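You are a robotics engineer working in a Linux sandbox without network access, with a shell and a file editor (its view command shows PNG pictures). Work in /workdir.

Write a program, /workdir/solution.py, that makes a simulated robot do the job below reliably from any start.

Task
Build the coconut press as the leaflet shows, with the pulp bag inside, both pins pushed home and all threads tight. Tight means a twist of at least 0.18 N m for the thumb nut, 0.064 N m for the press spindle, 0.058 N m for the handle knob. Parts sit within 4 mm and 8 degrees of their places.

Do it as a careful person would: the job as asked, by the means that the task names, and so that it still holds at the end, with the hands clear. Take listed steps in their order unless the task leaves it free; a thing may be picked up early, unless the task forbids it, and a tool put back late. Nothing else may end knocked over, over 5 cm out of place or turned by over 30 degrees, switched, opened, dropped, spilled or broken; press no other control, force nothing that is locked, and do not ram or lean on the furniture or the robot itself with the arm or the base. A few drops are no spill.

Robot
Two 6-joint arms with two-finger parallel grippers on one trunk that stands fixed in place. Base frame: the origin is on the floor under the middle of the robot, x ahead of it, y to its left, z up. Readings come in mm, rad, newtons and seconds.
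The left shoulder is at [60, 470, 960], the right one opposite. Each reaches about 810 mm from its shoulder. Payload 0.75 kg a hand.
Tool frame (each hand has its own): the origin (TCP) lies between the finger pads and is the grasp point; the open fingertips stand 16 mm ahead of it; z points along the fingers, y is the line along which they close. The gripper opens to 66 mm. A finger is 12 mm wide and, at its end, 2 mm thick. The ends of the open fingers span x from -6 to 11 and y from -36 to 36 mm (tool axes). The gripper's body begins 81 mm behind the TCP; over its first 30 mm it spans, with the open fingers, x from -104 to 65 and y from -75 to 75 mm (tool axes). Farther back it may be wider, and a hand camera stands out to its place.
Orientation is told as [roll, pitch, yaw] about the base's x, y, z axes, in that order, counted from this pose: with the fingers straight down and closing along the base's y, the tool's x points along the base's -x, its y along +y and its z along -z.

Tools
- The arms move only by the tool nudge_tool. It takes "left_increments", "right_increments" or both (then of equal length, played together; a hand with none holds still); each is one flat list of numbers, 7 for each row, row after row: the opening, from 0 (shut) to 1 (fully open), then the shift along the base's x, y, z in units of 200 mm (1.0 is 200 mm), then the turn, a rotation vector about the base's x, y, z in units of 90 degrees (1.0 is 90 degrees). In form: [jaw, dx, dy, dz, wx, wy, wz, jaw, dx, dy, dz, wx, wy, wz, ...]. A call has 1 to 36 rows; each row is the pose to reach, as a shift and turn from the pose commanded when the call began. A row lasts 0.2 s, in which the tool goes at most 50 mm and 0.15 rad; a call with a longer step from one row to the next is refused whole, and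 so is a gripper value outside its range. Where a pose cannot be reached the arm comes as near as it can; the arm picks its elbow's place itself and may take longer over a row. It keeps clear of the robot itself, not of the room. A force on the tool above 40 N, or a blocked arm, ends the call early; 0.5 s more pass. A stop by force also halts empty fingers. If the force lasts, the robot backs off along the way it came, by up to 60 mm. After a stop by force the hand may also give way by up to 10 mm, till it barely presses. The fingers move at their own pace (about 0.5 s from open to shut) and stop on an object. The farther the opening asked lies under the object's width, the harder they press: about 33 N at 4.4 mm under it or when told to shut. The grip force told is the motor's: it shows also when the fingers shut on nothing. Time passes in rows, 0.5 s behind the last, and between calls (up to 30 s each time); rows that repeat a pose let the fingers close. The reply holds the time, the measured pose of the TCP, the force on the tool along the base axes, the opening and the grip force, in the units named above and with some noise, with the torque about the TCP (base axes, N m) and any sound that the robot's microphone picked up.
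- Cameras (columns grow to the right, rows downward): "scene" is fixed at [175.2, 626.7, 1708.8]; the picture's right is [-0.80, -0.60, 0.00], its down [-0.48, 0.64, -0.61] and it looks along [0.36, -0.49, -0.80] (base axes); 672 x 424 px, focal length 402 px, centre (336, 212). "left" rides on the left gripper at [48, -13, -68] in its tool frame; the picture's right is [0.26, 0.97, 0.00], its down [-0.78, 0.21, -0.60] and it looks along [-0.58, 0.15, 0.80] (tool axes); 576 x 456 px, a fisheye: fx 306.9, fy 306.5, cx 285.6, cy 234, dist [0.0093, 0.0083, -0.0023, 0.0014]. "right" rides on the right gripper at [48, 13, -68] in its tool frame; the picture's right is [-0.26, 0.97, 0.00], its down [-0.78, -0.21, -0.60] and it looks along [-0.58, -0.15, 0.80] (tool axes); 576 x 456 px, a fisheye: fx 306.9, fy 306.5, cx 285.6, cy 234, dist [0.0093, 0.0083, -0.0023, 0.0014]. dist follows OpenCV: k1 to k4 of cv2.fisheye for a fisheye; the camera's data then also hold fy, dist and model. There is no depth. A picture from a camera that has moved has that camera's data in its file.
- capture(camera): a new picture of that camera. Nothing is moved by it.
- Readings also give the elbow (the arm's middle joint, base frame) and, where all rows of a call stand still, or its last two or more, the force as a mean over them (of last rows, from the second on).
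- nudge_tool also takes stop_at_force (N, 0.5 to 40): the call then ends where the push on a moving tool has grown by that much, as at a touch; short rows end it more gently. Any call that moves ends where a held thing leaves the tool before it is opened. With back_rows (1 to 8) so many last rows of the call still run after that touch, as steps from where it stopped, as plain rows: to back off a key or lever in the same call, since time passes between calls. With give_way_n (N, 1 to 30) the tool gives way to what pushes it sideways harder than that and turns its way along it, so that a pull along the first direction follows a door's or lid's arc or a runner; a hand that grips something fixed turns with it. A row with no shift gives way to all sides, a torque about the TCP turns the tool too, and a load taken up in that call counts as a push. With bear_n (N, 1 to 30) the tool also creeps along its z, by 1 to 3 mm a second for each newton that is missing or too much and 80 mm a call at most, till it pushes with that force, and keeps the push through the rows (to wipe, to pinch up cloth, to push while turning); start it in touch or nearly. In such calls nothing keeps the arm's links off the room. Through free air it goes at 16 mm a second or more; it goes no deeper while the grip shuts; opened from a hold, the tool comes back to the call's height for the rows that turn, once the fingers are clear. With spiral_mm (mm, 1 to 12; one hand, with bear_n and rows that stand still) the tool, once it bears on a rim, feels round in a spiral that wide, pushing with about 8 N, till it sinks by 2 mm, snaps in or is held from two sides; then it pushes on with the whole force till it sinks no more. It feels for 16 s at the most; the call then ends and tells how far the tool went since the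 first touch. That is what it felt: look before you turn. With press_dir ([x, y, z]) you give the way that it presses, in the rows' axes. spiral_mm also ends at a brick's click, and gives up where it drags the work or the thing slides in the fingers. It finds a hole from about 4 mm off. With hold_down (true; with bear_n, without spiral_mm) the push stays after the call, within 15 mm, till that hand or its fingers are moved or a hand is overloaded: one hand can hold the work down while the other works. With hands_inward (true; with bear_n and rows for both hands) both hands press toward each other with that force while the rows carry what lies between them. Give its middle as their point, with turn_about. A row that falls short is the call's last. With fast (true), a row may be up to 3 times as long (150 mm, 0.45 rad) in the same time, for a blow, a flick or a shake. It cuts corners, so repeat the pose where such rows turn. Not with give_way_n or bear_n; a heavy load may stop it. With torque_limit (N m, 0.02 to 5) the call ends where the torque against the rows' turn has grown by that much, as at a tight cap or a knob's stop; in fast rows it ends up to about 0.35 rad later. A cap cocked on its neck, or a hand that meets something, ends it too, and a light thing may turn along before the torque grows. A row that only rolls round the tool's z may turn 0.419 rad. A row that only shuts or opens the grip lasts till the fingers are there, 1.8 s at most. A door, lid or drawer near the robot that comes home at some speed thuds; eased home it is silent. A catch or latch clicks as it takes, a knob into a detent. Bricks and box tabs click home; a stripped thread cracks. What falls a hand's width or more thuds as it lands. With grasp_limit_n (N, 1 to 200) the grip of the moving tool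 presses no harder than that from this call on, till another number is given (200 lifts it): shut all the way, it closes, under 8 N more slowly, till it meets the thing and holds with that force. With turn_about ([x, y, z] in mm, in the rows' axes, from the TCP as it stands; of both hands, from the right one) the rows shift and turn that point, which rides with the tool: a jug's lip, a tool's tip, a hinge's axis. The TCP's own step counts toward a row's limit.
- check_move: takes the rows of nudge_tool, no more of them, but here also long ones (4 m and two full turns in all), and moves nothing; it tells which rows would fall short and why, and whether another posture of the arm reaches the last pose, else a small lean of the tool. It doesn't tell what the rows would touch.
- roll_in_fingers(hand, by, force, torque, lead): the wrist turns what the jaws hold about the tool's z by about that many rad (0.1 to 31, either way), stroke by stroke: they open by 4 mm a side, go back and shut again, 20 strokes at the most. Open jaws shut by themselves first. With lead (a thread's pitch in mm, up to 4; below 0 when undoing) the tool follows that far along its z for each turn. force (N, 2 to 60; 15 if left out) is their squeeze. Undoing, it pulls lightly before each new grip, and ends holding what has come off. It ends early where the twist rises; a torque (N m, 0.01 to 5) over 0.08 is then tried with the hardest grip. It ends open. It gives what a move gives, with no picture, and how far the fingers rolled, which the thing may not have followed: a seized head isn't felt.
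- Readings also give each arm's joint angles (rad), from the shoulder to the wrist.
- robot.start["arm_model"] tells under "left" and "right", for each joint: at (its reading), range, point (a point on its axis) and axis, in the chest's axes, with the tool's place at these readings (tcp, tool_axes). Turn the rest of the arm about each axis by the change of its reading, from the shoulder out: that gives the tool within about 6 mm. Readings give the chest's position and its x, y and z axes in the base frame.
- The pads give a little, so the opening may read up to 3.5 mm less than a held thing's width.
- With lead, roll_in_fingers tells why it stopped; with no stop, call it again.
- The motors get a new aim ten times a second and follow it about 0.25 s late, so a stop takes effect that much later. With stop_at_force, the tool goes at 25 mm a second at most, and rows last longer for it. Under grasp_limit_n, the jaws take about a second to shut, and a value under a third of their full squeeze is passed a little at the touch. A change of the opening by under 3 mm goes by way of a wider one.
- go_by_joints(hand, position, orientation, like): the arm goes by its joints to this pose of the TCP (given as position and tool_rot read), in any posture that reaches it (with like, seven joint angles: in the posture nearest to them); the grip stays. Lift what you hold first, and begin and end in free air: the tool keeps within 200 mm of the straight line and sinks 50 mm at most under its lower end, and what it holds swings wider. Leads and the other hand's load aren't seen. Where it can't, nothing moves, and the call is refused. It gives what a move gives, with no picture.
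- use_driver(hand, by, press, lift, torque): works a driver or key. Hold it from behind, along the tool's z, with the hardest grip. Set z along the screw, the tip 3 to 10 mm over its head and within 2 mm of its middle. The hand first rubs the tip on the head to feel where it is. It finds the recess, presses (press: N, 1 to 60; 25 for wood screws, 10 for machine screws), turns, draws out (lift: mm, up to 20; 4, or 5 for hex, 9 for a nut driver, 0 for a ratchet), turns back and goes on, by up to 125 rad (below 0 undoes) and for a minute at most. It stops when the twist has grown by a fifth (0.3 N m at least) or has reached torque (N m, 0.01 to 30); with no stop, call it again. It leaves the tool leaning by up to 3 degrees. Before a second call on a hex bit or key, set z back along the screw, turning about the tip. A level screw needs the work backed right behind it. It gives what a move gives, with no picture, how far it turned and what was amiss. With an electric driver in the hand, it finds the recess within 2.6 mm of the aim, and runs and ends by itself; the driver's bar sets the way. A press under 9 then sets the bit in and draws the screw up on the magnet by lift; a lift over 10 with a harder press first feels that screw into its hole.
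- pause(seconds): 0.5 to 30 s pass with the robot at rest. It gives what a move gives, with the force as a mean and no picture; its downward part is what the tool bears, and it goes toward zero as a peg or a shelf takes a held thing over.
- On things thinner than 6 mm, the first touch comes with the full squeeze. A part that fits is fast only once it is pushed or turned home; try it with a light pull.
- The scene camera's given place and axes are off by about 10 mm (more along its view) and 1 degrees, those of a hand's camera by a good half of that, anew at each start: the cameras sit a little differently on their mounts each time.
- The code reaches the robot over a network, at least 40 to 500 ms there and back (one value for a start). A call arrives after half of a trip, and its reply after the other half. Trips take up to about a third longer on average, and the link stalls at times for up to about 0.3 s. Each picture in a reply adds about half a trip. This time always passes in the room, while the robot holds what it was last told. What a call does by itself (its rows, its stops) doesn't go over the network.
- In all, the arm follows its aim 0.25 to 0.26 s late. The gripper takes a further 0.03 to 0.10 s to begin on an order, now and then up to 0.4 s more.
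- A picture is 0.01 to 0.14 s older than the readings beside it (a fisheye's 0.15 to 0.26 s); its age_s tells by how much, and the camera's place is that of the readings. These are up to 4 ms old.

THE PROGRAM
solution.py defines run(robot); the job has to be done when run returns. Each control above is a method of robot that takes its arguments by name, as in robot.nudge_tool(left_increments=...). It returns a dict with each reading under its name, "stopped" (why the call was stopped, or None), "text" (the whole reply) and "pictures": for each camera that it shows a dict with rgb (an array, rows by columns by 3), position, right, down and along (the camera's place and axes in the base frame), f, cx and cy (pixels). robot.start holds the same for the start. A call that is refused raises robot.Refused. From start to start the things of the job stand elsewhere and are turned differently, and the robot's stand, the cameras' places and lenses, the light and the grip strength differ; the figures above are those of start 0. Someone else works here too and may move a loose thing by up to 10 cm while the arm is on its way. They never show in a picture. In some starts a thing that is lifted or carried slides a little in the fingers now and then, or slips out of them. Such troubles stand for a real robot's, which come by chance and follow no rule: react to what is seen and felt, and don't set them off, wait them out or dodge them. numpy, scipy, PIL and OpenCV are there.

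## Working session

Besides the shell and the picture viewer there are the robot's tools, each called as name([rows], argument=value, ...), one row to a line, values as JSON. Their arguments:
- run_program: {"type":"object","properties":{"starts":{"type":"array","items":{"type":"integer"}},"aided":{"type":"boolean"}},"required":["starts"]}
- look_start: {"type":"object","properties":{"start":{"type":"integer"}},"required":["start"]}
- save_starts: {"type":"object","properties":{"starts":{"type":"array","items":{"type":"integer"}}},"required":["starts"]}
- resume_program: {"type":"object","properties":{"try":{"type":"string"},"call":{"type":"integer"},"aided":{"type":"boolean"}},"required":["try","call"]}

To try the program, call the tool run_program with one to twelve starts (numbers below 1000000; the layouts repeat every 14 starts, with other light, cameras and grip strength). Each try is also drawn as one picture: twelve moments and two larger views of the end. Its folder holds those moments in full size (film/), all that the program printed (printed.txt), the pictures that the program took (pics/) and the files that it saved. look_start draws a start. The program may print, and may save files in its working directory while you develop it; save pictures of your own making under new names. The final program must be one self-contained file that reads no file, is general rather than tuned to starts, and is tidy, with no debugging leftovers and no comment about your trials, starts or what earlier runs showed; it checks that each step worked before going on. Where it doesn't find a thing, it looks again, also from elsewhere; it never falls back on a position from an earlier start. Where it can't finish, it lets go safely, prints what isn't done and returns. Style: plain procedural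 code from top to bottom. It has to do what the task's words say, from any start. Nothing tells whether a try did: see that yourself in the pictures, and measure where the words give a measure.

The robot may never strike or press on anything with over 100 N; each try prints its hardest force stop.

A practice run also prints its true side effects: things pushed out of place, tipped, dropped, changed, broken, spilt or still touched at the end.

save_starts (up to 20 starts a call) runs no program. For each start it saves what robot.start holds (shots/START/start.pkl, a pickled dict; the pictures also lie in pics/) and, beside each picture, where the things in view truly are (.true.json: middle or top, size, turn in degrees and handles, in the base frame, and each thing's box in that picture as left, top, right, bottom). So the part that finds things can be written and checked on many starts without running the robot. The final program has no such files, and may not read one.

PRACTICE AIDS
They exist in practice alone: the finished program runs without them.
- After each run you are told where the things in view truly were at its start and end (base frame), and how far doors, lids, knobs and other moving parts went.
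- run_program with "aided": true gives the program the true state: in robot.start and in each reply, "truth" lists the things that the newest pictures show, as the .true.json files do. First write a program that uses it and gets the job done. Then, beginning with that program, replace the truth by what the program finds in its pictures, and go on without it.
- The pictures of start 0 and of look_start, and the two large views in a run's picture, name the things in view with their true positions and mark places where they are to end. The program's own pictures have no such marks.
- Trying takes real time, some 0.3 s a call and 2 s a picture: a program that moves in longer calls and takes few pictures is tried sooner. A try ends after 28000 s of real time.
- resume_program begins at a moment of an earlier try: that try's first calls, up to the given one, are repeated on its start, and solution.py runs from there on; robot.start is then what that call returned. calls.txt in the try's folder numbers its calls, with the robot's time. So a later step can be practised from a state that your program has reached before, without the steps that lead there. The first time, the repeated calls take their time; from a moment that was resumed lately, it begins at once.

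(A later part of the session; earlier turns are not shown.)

View /workdir/pics/s134.png

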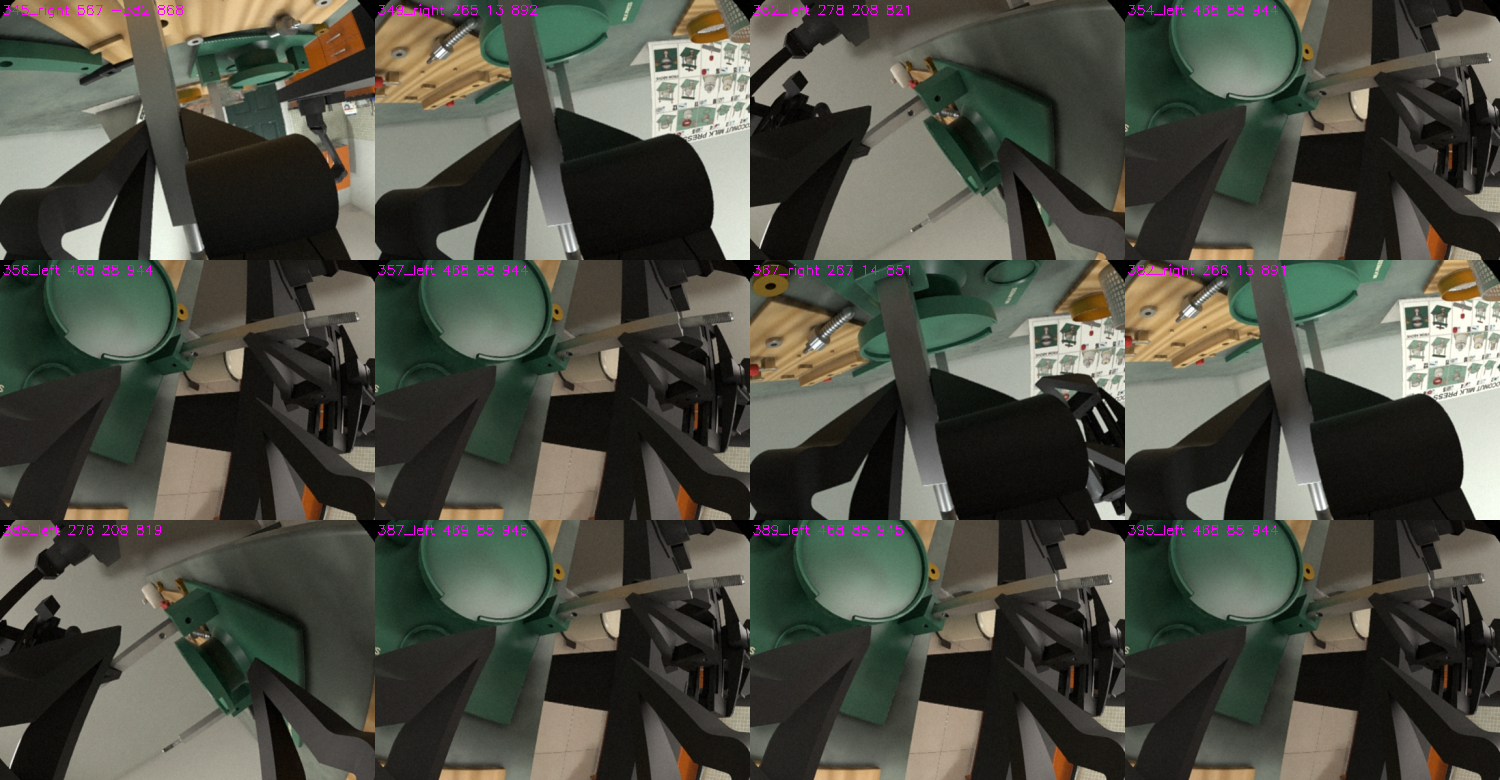

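View /workdir/pics/s128.png

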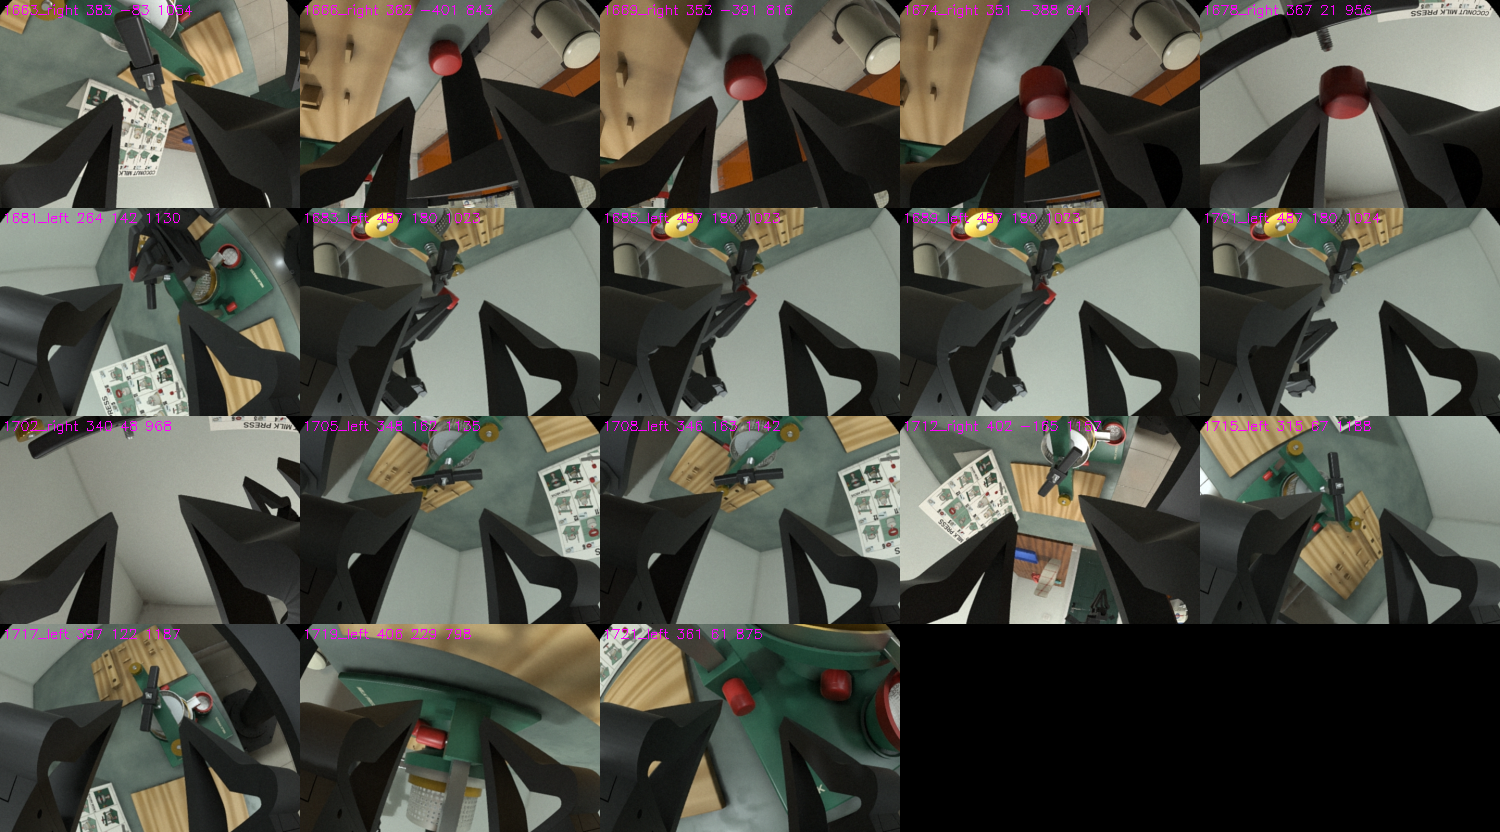

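View /workdir/pics/s135.png

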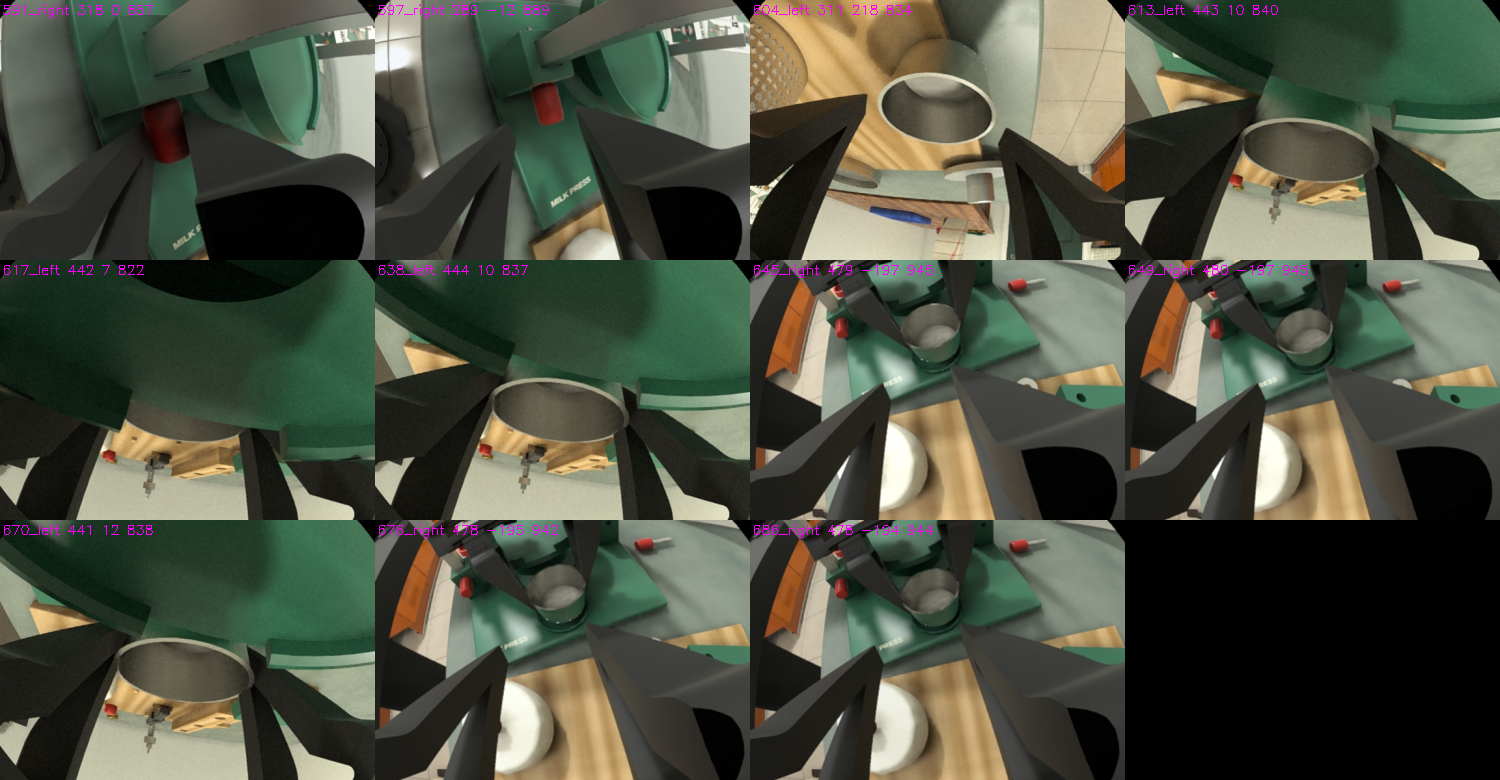

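```bash
cd /workdir/dev; python - <<'E'
import cv2,numpy as np
d='/workdir/runs/036_start128/pics/'
def c(f,x,y,r=90):
    im=cv2.imread(d+f);im=cv2.copyMakeBorder(im,200,200,200,200,0)[y+200-r:y+200+r,x+200-r:x+200+r];im=cv2.resize(im,(500,500),interpolation=cv2.INTER_CUBIC);cv2.putText(im,f,(4,16),0,.6,(255,0,255),1);return im
I=[c('1669_right.png',280,150,130),c('1674_right.png',280,150,130),c('1678_right.png',270,130,130),c('1681_left.png',270,130,70),c('1685_left.png',280,150,70),c('1689_left.png',280,150,70)]
cv2.imwrite('/workdir/pics/k.png',np.vstack([np.hstack(I[:3]),np.hstack(I[3:])]))
E
cat ../runs/036_start134/pics/367_right.json; echo; cat ../runs/036_start134/pics/349_right.json; echo; cat ../runs/036_start128/pics/1678_right.json; echo; cat dry.py; grep -n "def send" -A48 ../src/a_core.py
```

```text
{"position": [267.4, 14.0, 851.5], "right": [0.3149, 0.9262, 0.2076], "down": [-0.1492, -0.1677, 0.9745], "along": [0.9373, -0.3379, 0.0854], "f": 306.9, "cx": 285.6, "cy": 234.0, "fy": 306.5, "dist": [0.0093, 0.0083, -0.0023, 0.0014], "model": "fisheye", "age_s": 0.196}
{"position": [265.0, 13.1, 892.6], "right": [0.3106, 0.9282, 0.2049], "down": [-0.1471, -0.166, 0.975], "along": [0.9391, -0.333, 0.085], "f": 306.9, "cx": 285.6, "cy": 234.0, "fy": 306.5, "dist": [0.0093, 0.0083, -0.0023, 0.0014], "model": "fisheye", "age_s": 0.171}
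{"position": [367.1, 21.9, 956.2], "right": [0.0, 0.9714, 0.2374], "down": [-0.6003, -0.1898, 0.7768], "along": [0.7997, -0.1426, 0.5832], "f": 306.9, "cx": 285.6, "cy": 234.0, "fy": 306.5, "dist": [0.0093, 0.0083, -0.0023, 0.0014], "model": "fisheye", "age_s": 0.221}
"""planner only: perfect arm, parts where the survey found them"""
from off import *
def dry(l,verbose=False):
    S=load();sv(S,l);P,F,_=pickle.load(open(f'st{l}.pkl','rb'));S.PART.update(P);S.FILTER.update(F);S.FILTER['x']*=0;log=[];S.note=lambda *a,**k:(log.append(a),verbose and print(fmt(a)))
    S.RIG.update(random=np.random.default_rng(0),swapped=bool(S.pose('base')[0,0]>0),first_yaw=S.yaw_of(S.pose('base')))
    for n,p in P.items():
        p['lost']=p.get('score',1)<.3 or (n.startswith('washer') and p['score']<.36);p['built']=False;p['tries']=p['moves']=0;p['slack']=0;p['doubt']=False
        if n.startswith('column'): p['T']=S.shift((*p['T'][:2,3],750))@S.turn(2,np.pi/2)
    for h in S.HANDS: S.ARM[h].update(read=S.inverse(h,S.tool_pose((260,-430*S.SIDE[h],1050),0,0))[0],width=66,jaw=66,load=0,exact=True)
    def send(h,path,*a,**k):
        assert np.isfinite(path).all();far=S.inverse(h,S.forward(h,path))[1].max();far>593 and log.append(('far',far,[f.line[:22] for f in traceback.extract_stack()][-3]));((path<S.JOINT_LOW-.03)|(path>S.JOINT_HIGH+.03)).any() and log.append(('far',999,''));S.ARM[h]['read']=path[-1];return True
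    def jaw(h,o,f=0): S.ARM[h].update(jaw=o,width=o or sys._getframe(1).f_locals.get('width',25))
    def slide(h,goal,*a,**k): S.glide(h,goal@S.inv(S.PART[S.held(h)]['T']))
    S.send,S.set_jaw,S.snap,S.observe,S.trim,S.slide_in=send,jaw,lambda h:dict(hand=h,tool=S.tool(h)),lambda *a,**k:True,lambda *a,**k:0,slide
    S.spot=S.is_held=lambda *a:True;S.has_swung=S.find_knob_hole=lambda *a:False
    def locate(n,*a):
        f=sys._getframe(1).f_locals
        if 'socket' in f:
            T=S.shift(-.8*f['moved'])@S.pose(n);S.PART[n]['doubt']=False;k=np.r_[f['socket'],0];a=S.at(T,k)+f['way'];b=S.at(T,k*(-1,1,1))+.15*f['way'];d=(a-b)*np.sign(k[0]);S.PART[n]['T']=S.shift(a)@S.turn(2,np.arctan2(d[1],d[0]))@S.shift(-k);log.append(('pull',))
        if 'local' in f:
            T=f['result'].copy();T[2,3]=min(T[2,3],S.ground(S.apply(T,.7*S.shape_of(n)['edges'][:,:3])[:,:2]).max()+1+9*(T[2,3]>755));S.PART[n]['T']=T
        return True
    S.locate=locate;S.start_thread=lambda h,g:slide(h,g);S.fit=lambda *a:(0,0,np.random.rand())
    S.twist_on=lambda h:.3*(S.misfit(sys._getframe(1).f_locals['name'])[1]<.5)
    return S,log
if __name__=='__main__':
  for l in eval(sys.argv[1]):
    S,log=dry(l,len(sys.argv)>2);out=[];t0=time.time()
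    for n in ['drag']*hasattr(S,'draw_base_near')+S.ORDER:
        log.clear();S.PART.get(n,{})['lost']=False
        try:
            if n=='drag': S.draw_base_near();out.append('%s%d>%d x%d%s'%(np.int32(S.pose('base')[:2,3]),S.RIG['first_yaw']/S.DEG,S.yaw_of(S.pose('base'))/S.DEG,log.count(('pull',)),[a[1] for a in log if a[0]=='clear']));continue
            if n[-1]=='1': S.PART[n[:-1]+'2']['lost']=False;S.pair_up(n[:-2])
            S.build_in(n);out.append(''.join('D' for a in log if a[0]=='DRAW')+''.join('(%s)'%a[1] for a in log if a[0]=='clear')+n[:4].strip()+n[-1:]*n[-1].isdigit()+':'+''.join('%s%.0f'%(a[3][0],a[2]) for a in log if a[0]=='PLAN')+''.join('/%s%.0f,%.0f'%(a[1][0],*a[2:]) for a in log if a[0]=='STROKE')+''.join('^%d%s'%a[1:] for a in sorted(a for a in log if a[0]=='far')[-1:]))
        except Exception as e:
            out.append('!%s<%s>'%(n,short(e).split(' @')[-1].split()[-1] if 'Failed' in short(e) else short(e)))
            if n!='drag': S.put(n,S.seats(n)[0],S.LOOSE)
            for h in S.HANDS: S.ARM[h]['read']=S.inverse(h,S.tool_pose((260,-430*S.SIDE[h],1050),0,0))[0]
    print(l,*out,round(time.time()-t0))
220:def send(h, path, rate=0.):
221-    """Go through true joint angles, one a row, and end with no strain on the joints."""
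222-    arm = ARM[h]
223-    path = np.vstack([arm['read'], path - joint_error(h)])
224-    ways = [np.zeros(6)]
225-    for step in np.diff(path, axis=0):
226-        ways.append(np.clip(ways[-1] + step / 0.0008, -1, 1))
227-    commands = [q + lead(h, q, way) for q, way in zip(path, ways[1:2] + ways[1:])]
228-    if not play(h, commands + [commands[-1], path[-1] + lead(h, path[-1], 0)]):
229-        return False
230-    miss = rate * np.clip(path[-1] - arm['read'], -0.008, 0.008) * (np.abs(ways[-1]) > 0.99)
231-    arm['learnt'] = np.clip(arm['learnt'] + np.array([miss, miss * ways[-1]]) / 2, -LEARN_LIMIT, LEARN_LIMIT)
232-    return True
233-
234-
235-def joint_line(h, start, end, pace=1.):
236-    """Joint angles from start to end, one a row, easing in and out."""
237-    probe = forward(h, np.linspace(start, end, 9))
238-    steps = np.array([twist_between(A, B) for A, B in zip(probe, probe[1:])])
239-    rows = 8 * max(norm(steps[:, :3], axis=1).max() / 44, norm(steps[:, 3:], axis=1).max() / 0.138) / pace
240-    weights = np.r_[0.5, np.ones(int(rows)), 0.5, 0.15]
241-    return start + np.outer(np.cumsum(weights) / weights.sum(), end - start)
242-
243-
244-def set_jaw(h, opening, force=200):
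245-    """Open or shut the fingers; the arm keeps its command."""
246-    if opening and ARM[h]['jaw'] == min(opening, FULL_OPEN):
247-        return
248-    ARM[h]['jaw'] = min(opening, FULL_OPEN)
249-    rows = [ARM[h]['jaw'] / FULL_OPEN, 0, 0, 0, 0, 0, 0] * 2
250-    take_reply(RIG['robot'].nudge_tool(**{h + '_increments': rows}, grasp_limit_n=force))
251-    if fell_short():
252-        renew_command(h)
253-
254-
255-def start_up(robot):
256-    """Set up the state, and give each arm a command that is known exactly."""
257-    cv2.setNumThreads(1)
258-    RIG.update(robot=robot, wall=SHOULDER['right'][1] - 170, random=np.random.default_rng(0))
259-    PART.clear()
260-    spread = np.tile(np.r_[4, 4, 6, [0.01] * 3, [0.014] * 3, [0.04] * 3, JOINT_PLAY], 2)
261-    FILTER.update(x=np.zeros(36), cov=np.diag(spread ** 2))
262-    for k, h in enumerate(HANDS):
263-        ARM[h] = dict(slot=np.arange(18) + 18 * k, jaw=FULL_OPEN, learnt=np.zeros((2, 6)), seen_from=np.zeros(6),
264-                      gain=np.ones(3))
265-    take_reply(robot.start)
266-    for h in HANDS:
267-        renew_command(h, 3)
268-
```

View /workdir/pics/k.png

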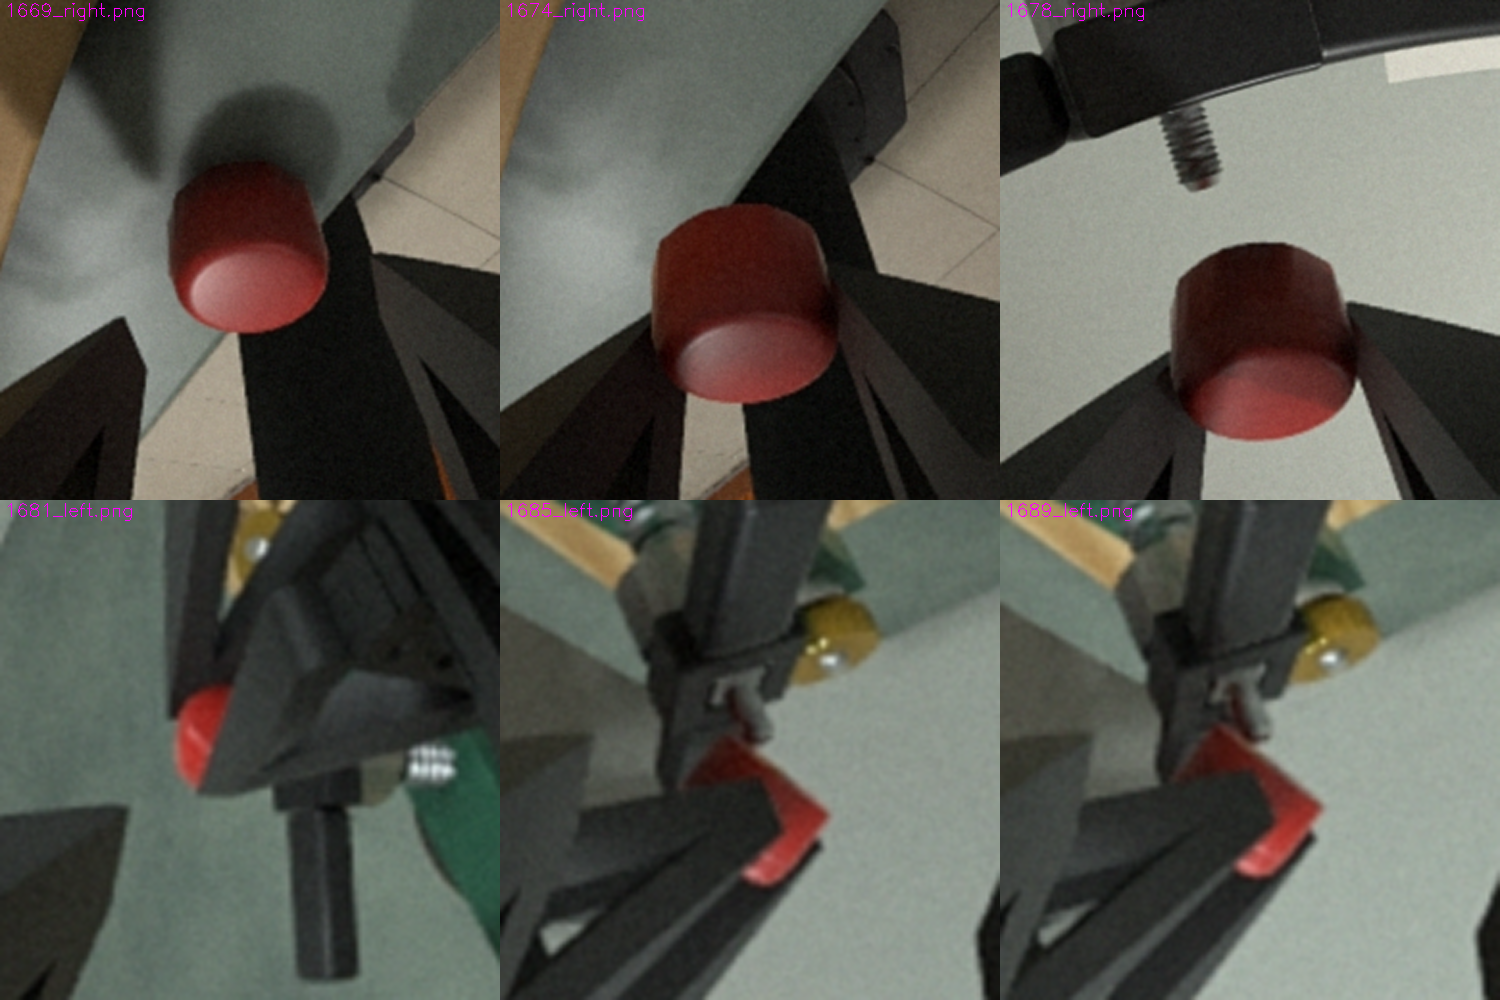

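```bash
cd /workdir; sed -n 130,250p src/e_move.py; cat src/d_find.py; grep -n "def spot" -B2 -A32 src/c_see.py
```

```text
        T = forward(h, q)
        inward = (SHOULDER[h] - T[:3, 3]) * (1, 1, 0)
        ways = np.array([UP, inward / norm(inward), -T[:3, 2], random.normal(size=3)])
        T = shift(rise * ((1, 0.25, 0, 0) + scatter * random.random(4) * (-1, 1, 1, 1)) @ ways) @ T
        return np.clip(inverse(h, T)[0], JOINT_LOW + (0, 0, 0.42, 0, 0, 0), JOINT_HIGH)

    trees = [[start]], [[end]]
    for attempt in range(-1, 600):
        slope, side = 0.13 if attempt < 200 else 0.06, attempt % 2
        if attempt >= 0:
            branch = trees[side][random.integers(len(trees[side])) * (attempt > 7)]
            q = raised(branch[-1], (40, 80, 130, 190)[attempt // 2 % 4], attempt > 7)
            q = q + (ends[1 - side] - q) * random.random(6) * (len(branch) > 1)
            if not is_free(branch[-1], q, slope):
                continue
            trees[side].append(branch + [q])
        for other in sorted(trees[1 - side], key=lambda branch: norm(branch[-1] - trees[side][-1][-1]))[:3]:
            if is_free(trees[side][-1][-1], other[-1], slope):
                return (trees[side][-1] + other[::-1])[::1 - 2 * side]
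    raise Failed('there is no free way for the %s arm' % h)


def travel(h, T):
    """Bring the tool to a pose through free air. Friction in a stretched arm can pass for a force, so it may try again."""
    for attempt in range(5):
        if not ARM[h]['exact'] and inverse(h, tool(h))[1] < REACH - 25:
            renew_command(h, 0.5)
        route = find_route(h, joints(h), inverse(h, within_reach(h, T))[0])
        pace = (0.7 if held(h) else 1) / (1 + attempt / 2)
        if send(h, np.vstack([joint_line(h, a, b, pace) for a, b in zip(route, route[1:])]), 0.1):
            return
        if attempt and inverse(h, tool(h))[1] < REACH - 55:
            break
    raise Failed('the %s arm was stopped on its way' % h)


def glide(h, T, step=10., touching=False):
    """Move the tool along a straight line; where it is meant to touch something, a stop is no failure."""
    T = within_reach(h, T)
    for _ in range(3):
        start = tool(h)
        twist = twist_between(start, T)
        count = int(max(norm(twist[:3]), 150 * norm(twist[3:])) / step) + 2
        poses = np.array([twisted(start, twist * share) for share in np.r_[np.arange(1, count) / (count - 0.7), 1]])
        if send(h, inverse(h, poses)[0], 0 if touching else 0.15) or touching or norm((T - tool(h))[:3, 3]) < 4:
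            return
    raise Failed('the %s arm was stopped' % h)


def trim(h, T, local, tolerance=0.5, loose_axis=(0, 0, 0)):
    """Bring the tool to a pose, most exactly at one of its points: each big joint is urged harder till it creeps there."""
    urge, weight = np.full((3, 6), 0.75), np.eye(3) - 0.65 * np.outer(loose_axis, loose_axis)
    for attempt in range(10):
        point, q, command = at(tool(h), local), ARM[h]['read'], inverse(h, ARM[h]['command'])[0]
        miss, J = weight @ (at(T, local) - point), weight @ jacobian(h, joints(h), point)[:3]
        wrist = (inverse(h, T)[0] - joints(h))[3:]
        wrist *= (np.abs(wrist) > 0.016 * tolerance) * (attempt < 2)
        note('  trim', at(T, local) - point, wrist * 1000)  #DEV
        if norm(miss) < tolerance * (1 + attempt / 10) and not wrist.any():
            return
        miss -= J[:, 3:] @ wrist
        steps = [np.linalg.lstsq(np.r_[J * (*use, 0, 0, 0), 25 * np.eye(6)], np.r_[miss, np.zeros(6)], rcond=None)[0].round(6)
                 for use in np.ndindex(2, 2, 2)][not wrist.any():]
        step = min(steps, key=lambda step: norm(miss - J @ step) + 0.25 * np.count_nonzero(step))
        way, used = np.sign(step), (np.sign(step).astype(int), np.arange(6))
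        rest = q + lead(h, q, 0)
        kept = rest + np.clip(command - rest, -JOINT_FRICTION / 2, JOINT_FRICTION / 2)
        kept[3:] = command[3:] + wrist
        push = np.where(way, q + step + lead(h, q, way * urge[used]), kept)
        play(h, [push, push, np.where(way, rest + step / 2, kept)])
        short = way * (q + step - ARM[h]['read']) / (lead(h, q, 1) - lead(h, q, 0))
        urge[used] += np.clip(0.7 * short, -0.3, 0.25) + 0.05 * np.sign(short)


def park(h):
    if norm(tool(h)[:3, 3] - (260, -430 * SIDE[h], 1050)) > 30:
        travel(h, tool_pose((260, -430 * SIDE[h], 1050), 0, 0))


def view_poses(point, far, tilts):
    """Tool poses that have the point in the free part of the picture, at about that distance from the fingers."""
    heading, tilt, roll = np.meshgrid(np.arange(0, 360, 30), tilts, np.arange(0, 360, 45))
    return tool_pose(point, *(DEG * np.array([heading, tilt, roll]).reshape(3, -1))) @ shift((0.25 * far - 10, 0, -far))


def sameness(poses, pics):
    return sum(2 * np.exp(-norm(poses[:, :3, :3] - pic['tool'][:3, :3], axis=(1, 2)))
               + 2 * np.exp(-3 * norm(poses[:, :3, 2] - pic['tool'][:3, 2], axis=1)) for pic in pics)


def look_at(point, far, hands=HANDS, unlike=(), side=np.zeros(3)):
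    """A picture of the point from an easy pose that differs from those of the given pictures, or lies to one side."""
    poses = view_poses(point, far, (0, 15, 30, 45))
    eyes = at(poses, (48, 0, -68)) - point
    costs = np.array([effort(h, poses, ARM[h]['width']) + effort(h, shift((0, 0, -15)) @ poses, FULL_OPEN) for h in hands])
    costs += sameness(poses, unlike) + 2 * (1 + poses[:, 2, 2]) - 7 * eyes @ side / norm(eyes, axis=1)
    k, best = np.unravel_index(costs.argmin(), costs.shape)
    if not np.isfinite(costs.min()):
        raise Failed('no camera can be brought there')
    park(OTHER[hands[k]])
    travel(hands[k], poses[best])
    return snap(hands[k])


def side_views(h, point, names, way):
    """Two unlike poses from which this hand sees the named parts, clear of the other hand as that goes on by way."""
    centres, radii = balls_now(OTHER[h])
    swept = np.hstack([centres, centres + way]), np.r_[radii, radii - 15]
    poses = np.vstack([view_poses(point, far, (40, 55, 70, 85)) for far in (110, 150, 200)])
    cost = effort(h, shift(-20 * UP) @ poses, FULL_OPEN) + norm(poses[:, :3, 3] - point, axis=1) / 60
    poses, cost = poses[np.isfinite(cost)], cost[np.isfinite(cost)]
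    q = inverse(h, poses)[0]
    cost += sum(blindness(h, poses, name, 4) for name in names) + (poses[:, 2, 2] + 0.55) ** 2
    cost[(gap_between(balls(h, q, FULL_OPEN), swept) < 55) | (clearance(h, q) < 25)] = np.inf
    views = []
    while len(views) < 2 and np.isfinite(cost).any():
        views.append(poses[cost.argmin()])
        eyes = (at(poses, (48, 0, -68)) - point)[:, :2]
        cost += 4 * (eyes @ eyes[cost.argmin()] / norm(eyes, axis=1) / norm(eyes[cost.argmin()])) ** 2
    return views[::-1]

# ---------------------------------------------------------------- finding things

SMALL = ('washer', 'nut', 'knob')
CELL = 2.
MAP = np.stack(np.meshgrid(np.arange(200, 900, CELL), np.arange(-680, 640, CELL), indexing='ij'), -1)


def likeness(rgb, colour):
    """How well pixels fit a colour, from 0 to 1."""
    light = np.log(rgb.astype(np.float32) + 8)
    red, blue, bright = light[..., 0] - light[..., 1], light[..., 2] - light[..., 1], rgb.max(-1) / 255
    limits = {'wood': lambda: (red - 0.02, 0.4 - red, -0.16 - blue, bright - 0.3),
              'green': lambda: (-0.25 - red, -0.03 - blue),
              'red': lambda: (red - 0.4, red + blue - 0.15),
              'brass': lambda: (red + 0.1, 0.6 - red, np.maximum(-0.1 - blue - 2.4 * red, -0.68 - blue), -0.2 - blue),
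              'steel': lambda: (red + 0.07, 0.14 - red, blue + 0.2, bright - 0.25),
              'white': lambda: (red + 0.07, 0.1 - red, blue + 0.15, bright - 0.65),
              'black': lambda: (red + 0.06, 0.2 - red, blue + 0.11, 0.38 - bright)}[colour]()
    return np.clip(0.5 + np.min(limits, axis=0) / 0.08, 0, 1)


def ground(xy, name=None):
    """Height of the table, or of the board or plate that lies there, leaving out the named thing."""
    height = np.full(xy.shape[:-1], TABLE)
    for plate in {'rack', 'board', 'base'} & set(PART) - {name}:
        local = (xy - pose(plate)[:2, 3]) @ pose(plate)[:2, :2]
        height[np.all(np.abs(local) < shape_of(plate)['solids'][0, 3:5], axis=-1)] = TABLE + 10
    return height


def plan_view(pics, height, layer):
    """The mean, over the pictures, of a layer of each, laid out on the map at the given heights."""
    points = np.dstack([MAP, np.broadcast_to(height, MAP.shape[:2])])
    total, count = np.zeros(MAP.shape[:2] + (3,), np.float32), np.zeros(MAP.shape[:2], np.float32)
    for pic in pics:
        eye = pic['camera'][:3, 3]
        span = 1.1 * (eye[2] - np.mean(height))
        near = tuple(slice(*np.searchsorted(ticks, (c - span, c + span))) for ticks, c in zip((MAP[:, 0, 0], MAP[0, :, 1]), eye))
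        if min(points[near].shape[:2]) > 2:
            uv = np.float32(pixels(pic, points[near]))
            weight = sample(pic['clear'], uv) * np.maximum(1 - (norm(MAP[near] - eye[:2], axis=-1) / span) ** 2, 0)
            total[near] += weight[..., None] * layer(cv2.remap(pic['rgb'], uv, None, cv2.INTER_LINEAR))
            count[near] += weight
    return total / (count[..., None] + 0.15)


def edges_and_colour(rgb, colour):
    image = cv2.transform(np.log(rgb.astype(np.float32) + 25), 2 * np.eye(3) - 0.4)
    gx, gy = cv2.Sobel(image, -1, 0, 1, scale=1 / 8), cv2.Sobel(image, -1, 1, 0, scale=1 / 8)
    xx, xy, yy = [cv2.transform(a * b, np.ones((1, 3))) for a, b in ((gx, gx), (gx, gy), (gy, gy))]
    size = xx + yy + 0.008
    return cv2.merge([(xx - yy) / size, 2 * xy / size, np.float32(likeness(rgb, colour))])


def surround(name, T, margin):
    """Points that lie round the part's outline as seen from above."""
    edges = shape_of(name)['edges']
    ways = ring(1, 0, n=36)[:, :3]
    points = apply(T, edges[:, :3])
    corners = points[(points @ ways.T).argmax(0)] + margin * ways
    length = np.r_[0, np.cumsum(norm((np.roll(corners, -1, 0) - corners)[:, :2], axis=1))]
    return np.transpose([np.interp(np.arange(32) * length[-1] / 32, length, np.r_[c, c[0]]) for c in corners.T])


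def guesses(pics, name, rest, count, allowed=True):
    """The poses at which the plan view looks most like the part as it rests."""
    form = shape_of(name)
    floor = cv2.blur(ground(MAP, name), (9, 9))
    level = form['level'] if np.allclose(rest, np.eye(4)) else 1.3 * rest[2, 3]
    view = plan_view(pics, floor + level, lambda rgb: edges_and_colour(rgb, form['colour']))
    view = cv2.split(cv2.GaussianBlur(view, (0, 0), 0.8))
    half = int(form['radius'] / CELL) + 4
    x, y, wide, high = cv2.boundingRect(np.uint8(allowed & (cv2.blur(view[2], (3, 3)) > 0.25)))
    near = np.s_[max(y - half, 0):y + high + half, max(x - half, 0):x + wide + half]
    view, floor, allowed = [layer[near] for layer in view], floor[near], np.broadcast_to(allowed, floor.shape)[near]
    best, best_yaw = np.zeros(floor.shape), np.zeros(floor.shape)
    for yaw in np.arange(0, max(180 * form['turns'], 1) if rest[2, 2] > 0.99 else 360, 3 if half > 50 else 8) * DEG:
        T = turn(2, yaw) @ rest
        along = form['edges'][:, 3:6] @ T[:3, :3].T
        points = apply(T, form['edges'][:, :3]) + form['edges'][:, 6:] * np.cross(along, UP)
        use = (np.abs(points[:, 2] - level) < 7) & (np.abs(along[:, 2]) < 0.9)
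        along, paint, outside = along[use], apply(T, form['paint']), surround(name, T, 7)
        scores = []
        for layer, where, values in zip(view + view[2:], (points[use], points[use], paint, outside),
                                        (along[:, 1] ** 2 - along[:, 0] ** 2, -2 * along[:, 0] * along[:, 1], 1, 1)):
            kernel = np.zeros((2 * half + 1,) * 2, np.float32)
            np.add.at(kernel, tuple(np.round(where[:, :2] / CELL + half).astype(int).T), values / len(where))
            scores.append(cv2.filter2D(layer, -1, kernel, borderType=cv2.BORDER_CONSTANT))
        score = allowed * (scores[0] + scores[1] + 0.08) * (np.maximum(scores[2] - 0.8 * scores[3], 0) + 0.08)
        best_yaw[score > best] = yaw
        best = np.maximum(best, score)
    out = []
    for _ in range(count):
        i, j = np.unravel_index(best.argmax(), best.shape)
        out.append(shift((*MAP[near][i, j], floor[i, j])) @ turn(2, best_yaw[i, j]) @ rest)
        cv2.circle(best, (int(j), int(i)), max(half // 2, 5), 0, -1)
    return out


def colour_fit(pics, name, T):
    """How well the pictures show the part's colour on it, and not round it."""
    form, means = shape_of(name), []
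    for local in (form['paint'], apply(inv(T), surround(name, T, 4))):
        values = [likeness(sample(pic['rgb'], uv[seen]), form['colour'])
                  for pic in pics for _, uv, seen in [in_sight(pic, name, T, local)]]
        means.append(np.concatenate(values).sum() / (sum(map(len, values)) + 1))
    return means[0] - 0.5 * means[1]


def ranked(results):
    return sorted(results, key=lambda result: -result[0])


def judge(pics, name, T):
    """Fit a guess to the best of the pictures. Gives a score from 0 to 1 and the pose."""
    def worth(pic):
        uv, _, _, far = expected_edges(pic, name, T)
        return np.sum(1 / far)

    pics = sorted(pics, key=worth)[-4:]
    lean = min(5 / shape_of(name)['radius'] + 0.02, 0.2)
    axes = np.kron(np.eye(2), T[:3, :3])
    cov = axes @ np.diag([2.5, 2.5, 3, 0.14 if name in ('bar', 'handle') else lean, lean, 0.05]) ** 2 @ axes.T
    results = []
    for scale in (1, 0.6):
        T, _, match = fit(pics, name, T, cov * scale)
        points = apply(T, shape_of(name)['edges'][:, :3])
        sunk = np.max(ground(points[:, :2], name) - points[:, 2])
        afloat = (-sunk - 25) * (norm((T - pose('base'))[:2, 3]) > 125)
        results.append((match * (0.4 + 0.6 * colour_fit(pics, name, T)) - 0.02 * max(sunk - 11, afloat, 0), T))
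    return ranked(results)[0]


def is_taken(name, points):
    """Which points lie in or right over another part that lies about."""
    taken = np.zeros(points.shape[:-1], bool)
    for other, part in PART.items():
        if other not in (name, 'rack', 'board') and not part['lost'] and not part['holder'] and not (name == 'base' and part['built']):
            solids = shape_of(other)['solids'][2 * (other == 'base' and name in PART):].copy()
            solids[solids[:, 0] == 1, 3] = 0
            taken |= distance(apply(inv(part['T']), points), solids + (0, 0, 0, 0, 0, -10, 10)) < 1
    return taken


def leaning(point, top):
    """Poses of a small round part that leans on the edge of a board, if one runs under the point."""
    ways = ring(1, 0, n=12)[:, :3]
    uphill = (ground((point + 15 * ways)[:, :2]) - TABLE) @ ways
    return [shift((*point[:2], TABLE + 12 * np.sin(angle) + top[2] * np.cos(angle)))
            @ spin(angle * np.cross(uphill, UP) / norm(uphill)) @ shift(-top) for angle in (0.4, 0.7) if norm(uphill) > 1]


def search(pics, name, rests, near=None):
    """Scores and poses for a part, among the ways it may rest, the best first."""
    floor = np.dstack([MAP, ground(MAP) + 6])
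    allowed = ~is_taken(name, floor) & (MAP[..., 0] > RIG['front'] - 10)
    if 'leaflet' in PART:
        local = apply(inv(pose('leaflet')), floor)
        allowed &= (local[..., 0] < -8) | (np.abs(local[..., 1]) > 215 + local[..., 0])
    if near is not None:
        allowed &= norm(MAP - near[:2], axis=-1) < 130
    poses = [T for rest in rests for T in guesses(pics, name, rest, 6 if near is None else 4, allowed)]
    if name.startswith('column'):
        poses += [pose('rack') @ shift((RACK[0], RACK[1] + y, 10)) @ turn(2, yaw) for y in (0, -70) for yaw in (0, np.pi / 2)]
    results = [judge(pics, name, T) for T in poses]
    if name == 'spindle':
        for T in [T for _, T in ranked(results) if T[2, 2] < 0.5][:4]:
            collar = shift(at(T, 54 * UP)) @ turn(2, np.arctan2(T[1, 2], T[0, 2]))
            results += [judge(pics, name, collar @ turn(1, slope * DEG) @ shift(-54 * UP)) for slope in (-79, 79)]
    middle = shape_of(name)['paint'].mean(0)
    if name.split()[0] in ('cup', 'sieve', 'washer'):
        tipped = [ranked(results)[0][1] @ shift(middle) @ spin(0.3 * way) @ shift(-middle) for way in ring(1, 0, n=5)[:, :3]]
        score, T = ranked([judge(pics, name, T) for T in tipped])[0]
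        results.append((score + (-0.09 if name.startswith('washer') else 0.01), T))
    if name.split()[0] in SMALL:
        results += [judge(pics, name, U) for _, T in ranked(results)[:2] for U in leaning(at(T, middle), middle)]
    if name.split()[0] in ('nut', 'knob'):
        place = at(ranked(results)[0][1], middle / 2)[:2]
        lying = shift((*place, ground(place[None])[0])) @ turn(2, np.arange(0, 180, 20) * DEG) @ rests[-1]
        results += [judge(pics, name, T) for T in lying]
    results = [(score * ~is_taken(name, at(T, middle)[None])[0], T) for score, T in results]
    note('search', name, [(round(float(s), 2), *np.int32(T[:3, 3]).tolist()) for s, T in results])  #DEV
    return ranked(results)

318-
319-
320:def spot(pic, name, *steps):
321-    """Look for a part that may have moved by about so many mm; a larger step must match clearly better."""
322-    before, best = FILTER['cov'], (0.5 if name == 'base' else 0.45,)
323-    for mm in steps:
324-        if best[0] < 0.72:
325-            FILTER['cov'] = before.copy()
326-            slacken(name, mm, pic['hand'])
327-            found = measure(pic, name)
328-            if found[0] > best[0] + 0.1 * (mm > steps[0]):
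329-                best = found
330-    FILTER['cov'] = before
331-    if best[1:]:
332-        learn(pic, *best[1:])
333-    return bool(best[1:])
334-
335-
336-def steadied(pic):
337-    """The new picture, with its camera's place corrected by the big things in it."""
338-    for name in ('fingers', 'rack', 'board'):
339-        observe(pic, name, 0.55)
340-    pic['base'] = not PART['base']['doubt'] and spot(pic, 'base', 0.15, 1.2, 4)
341-    if PART['bar']['built'] and not PART['base']['doubt']:
342-        pic['base'] |= observe(pic, 'bar', 0.55)
343-    return pic
344-
345-
346-def sight(h):
347-    return steadied(snap(h))
348-
```

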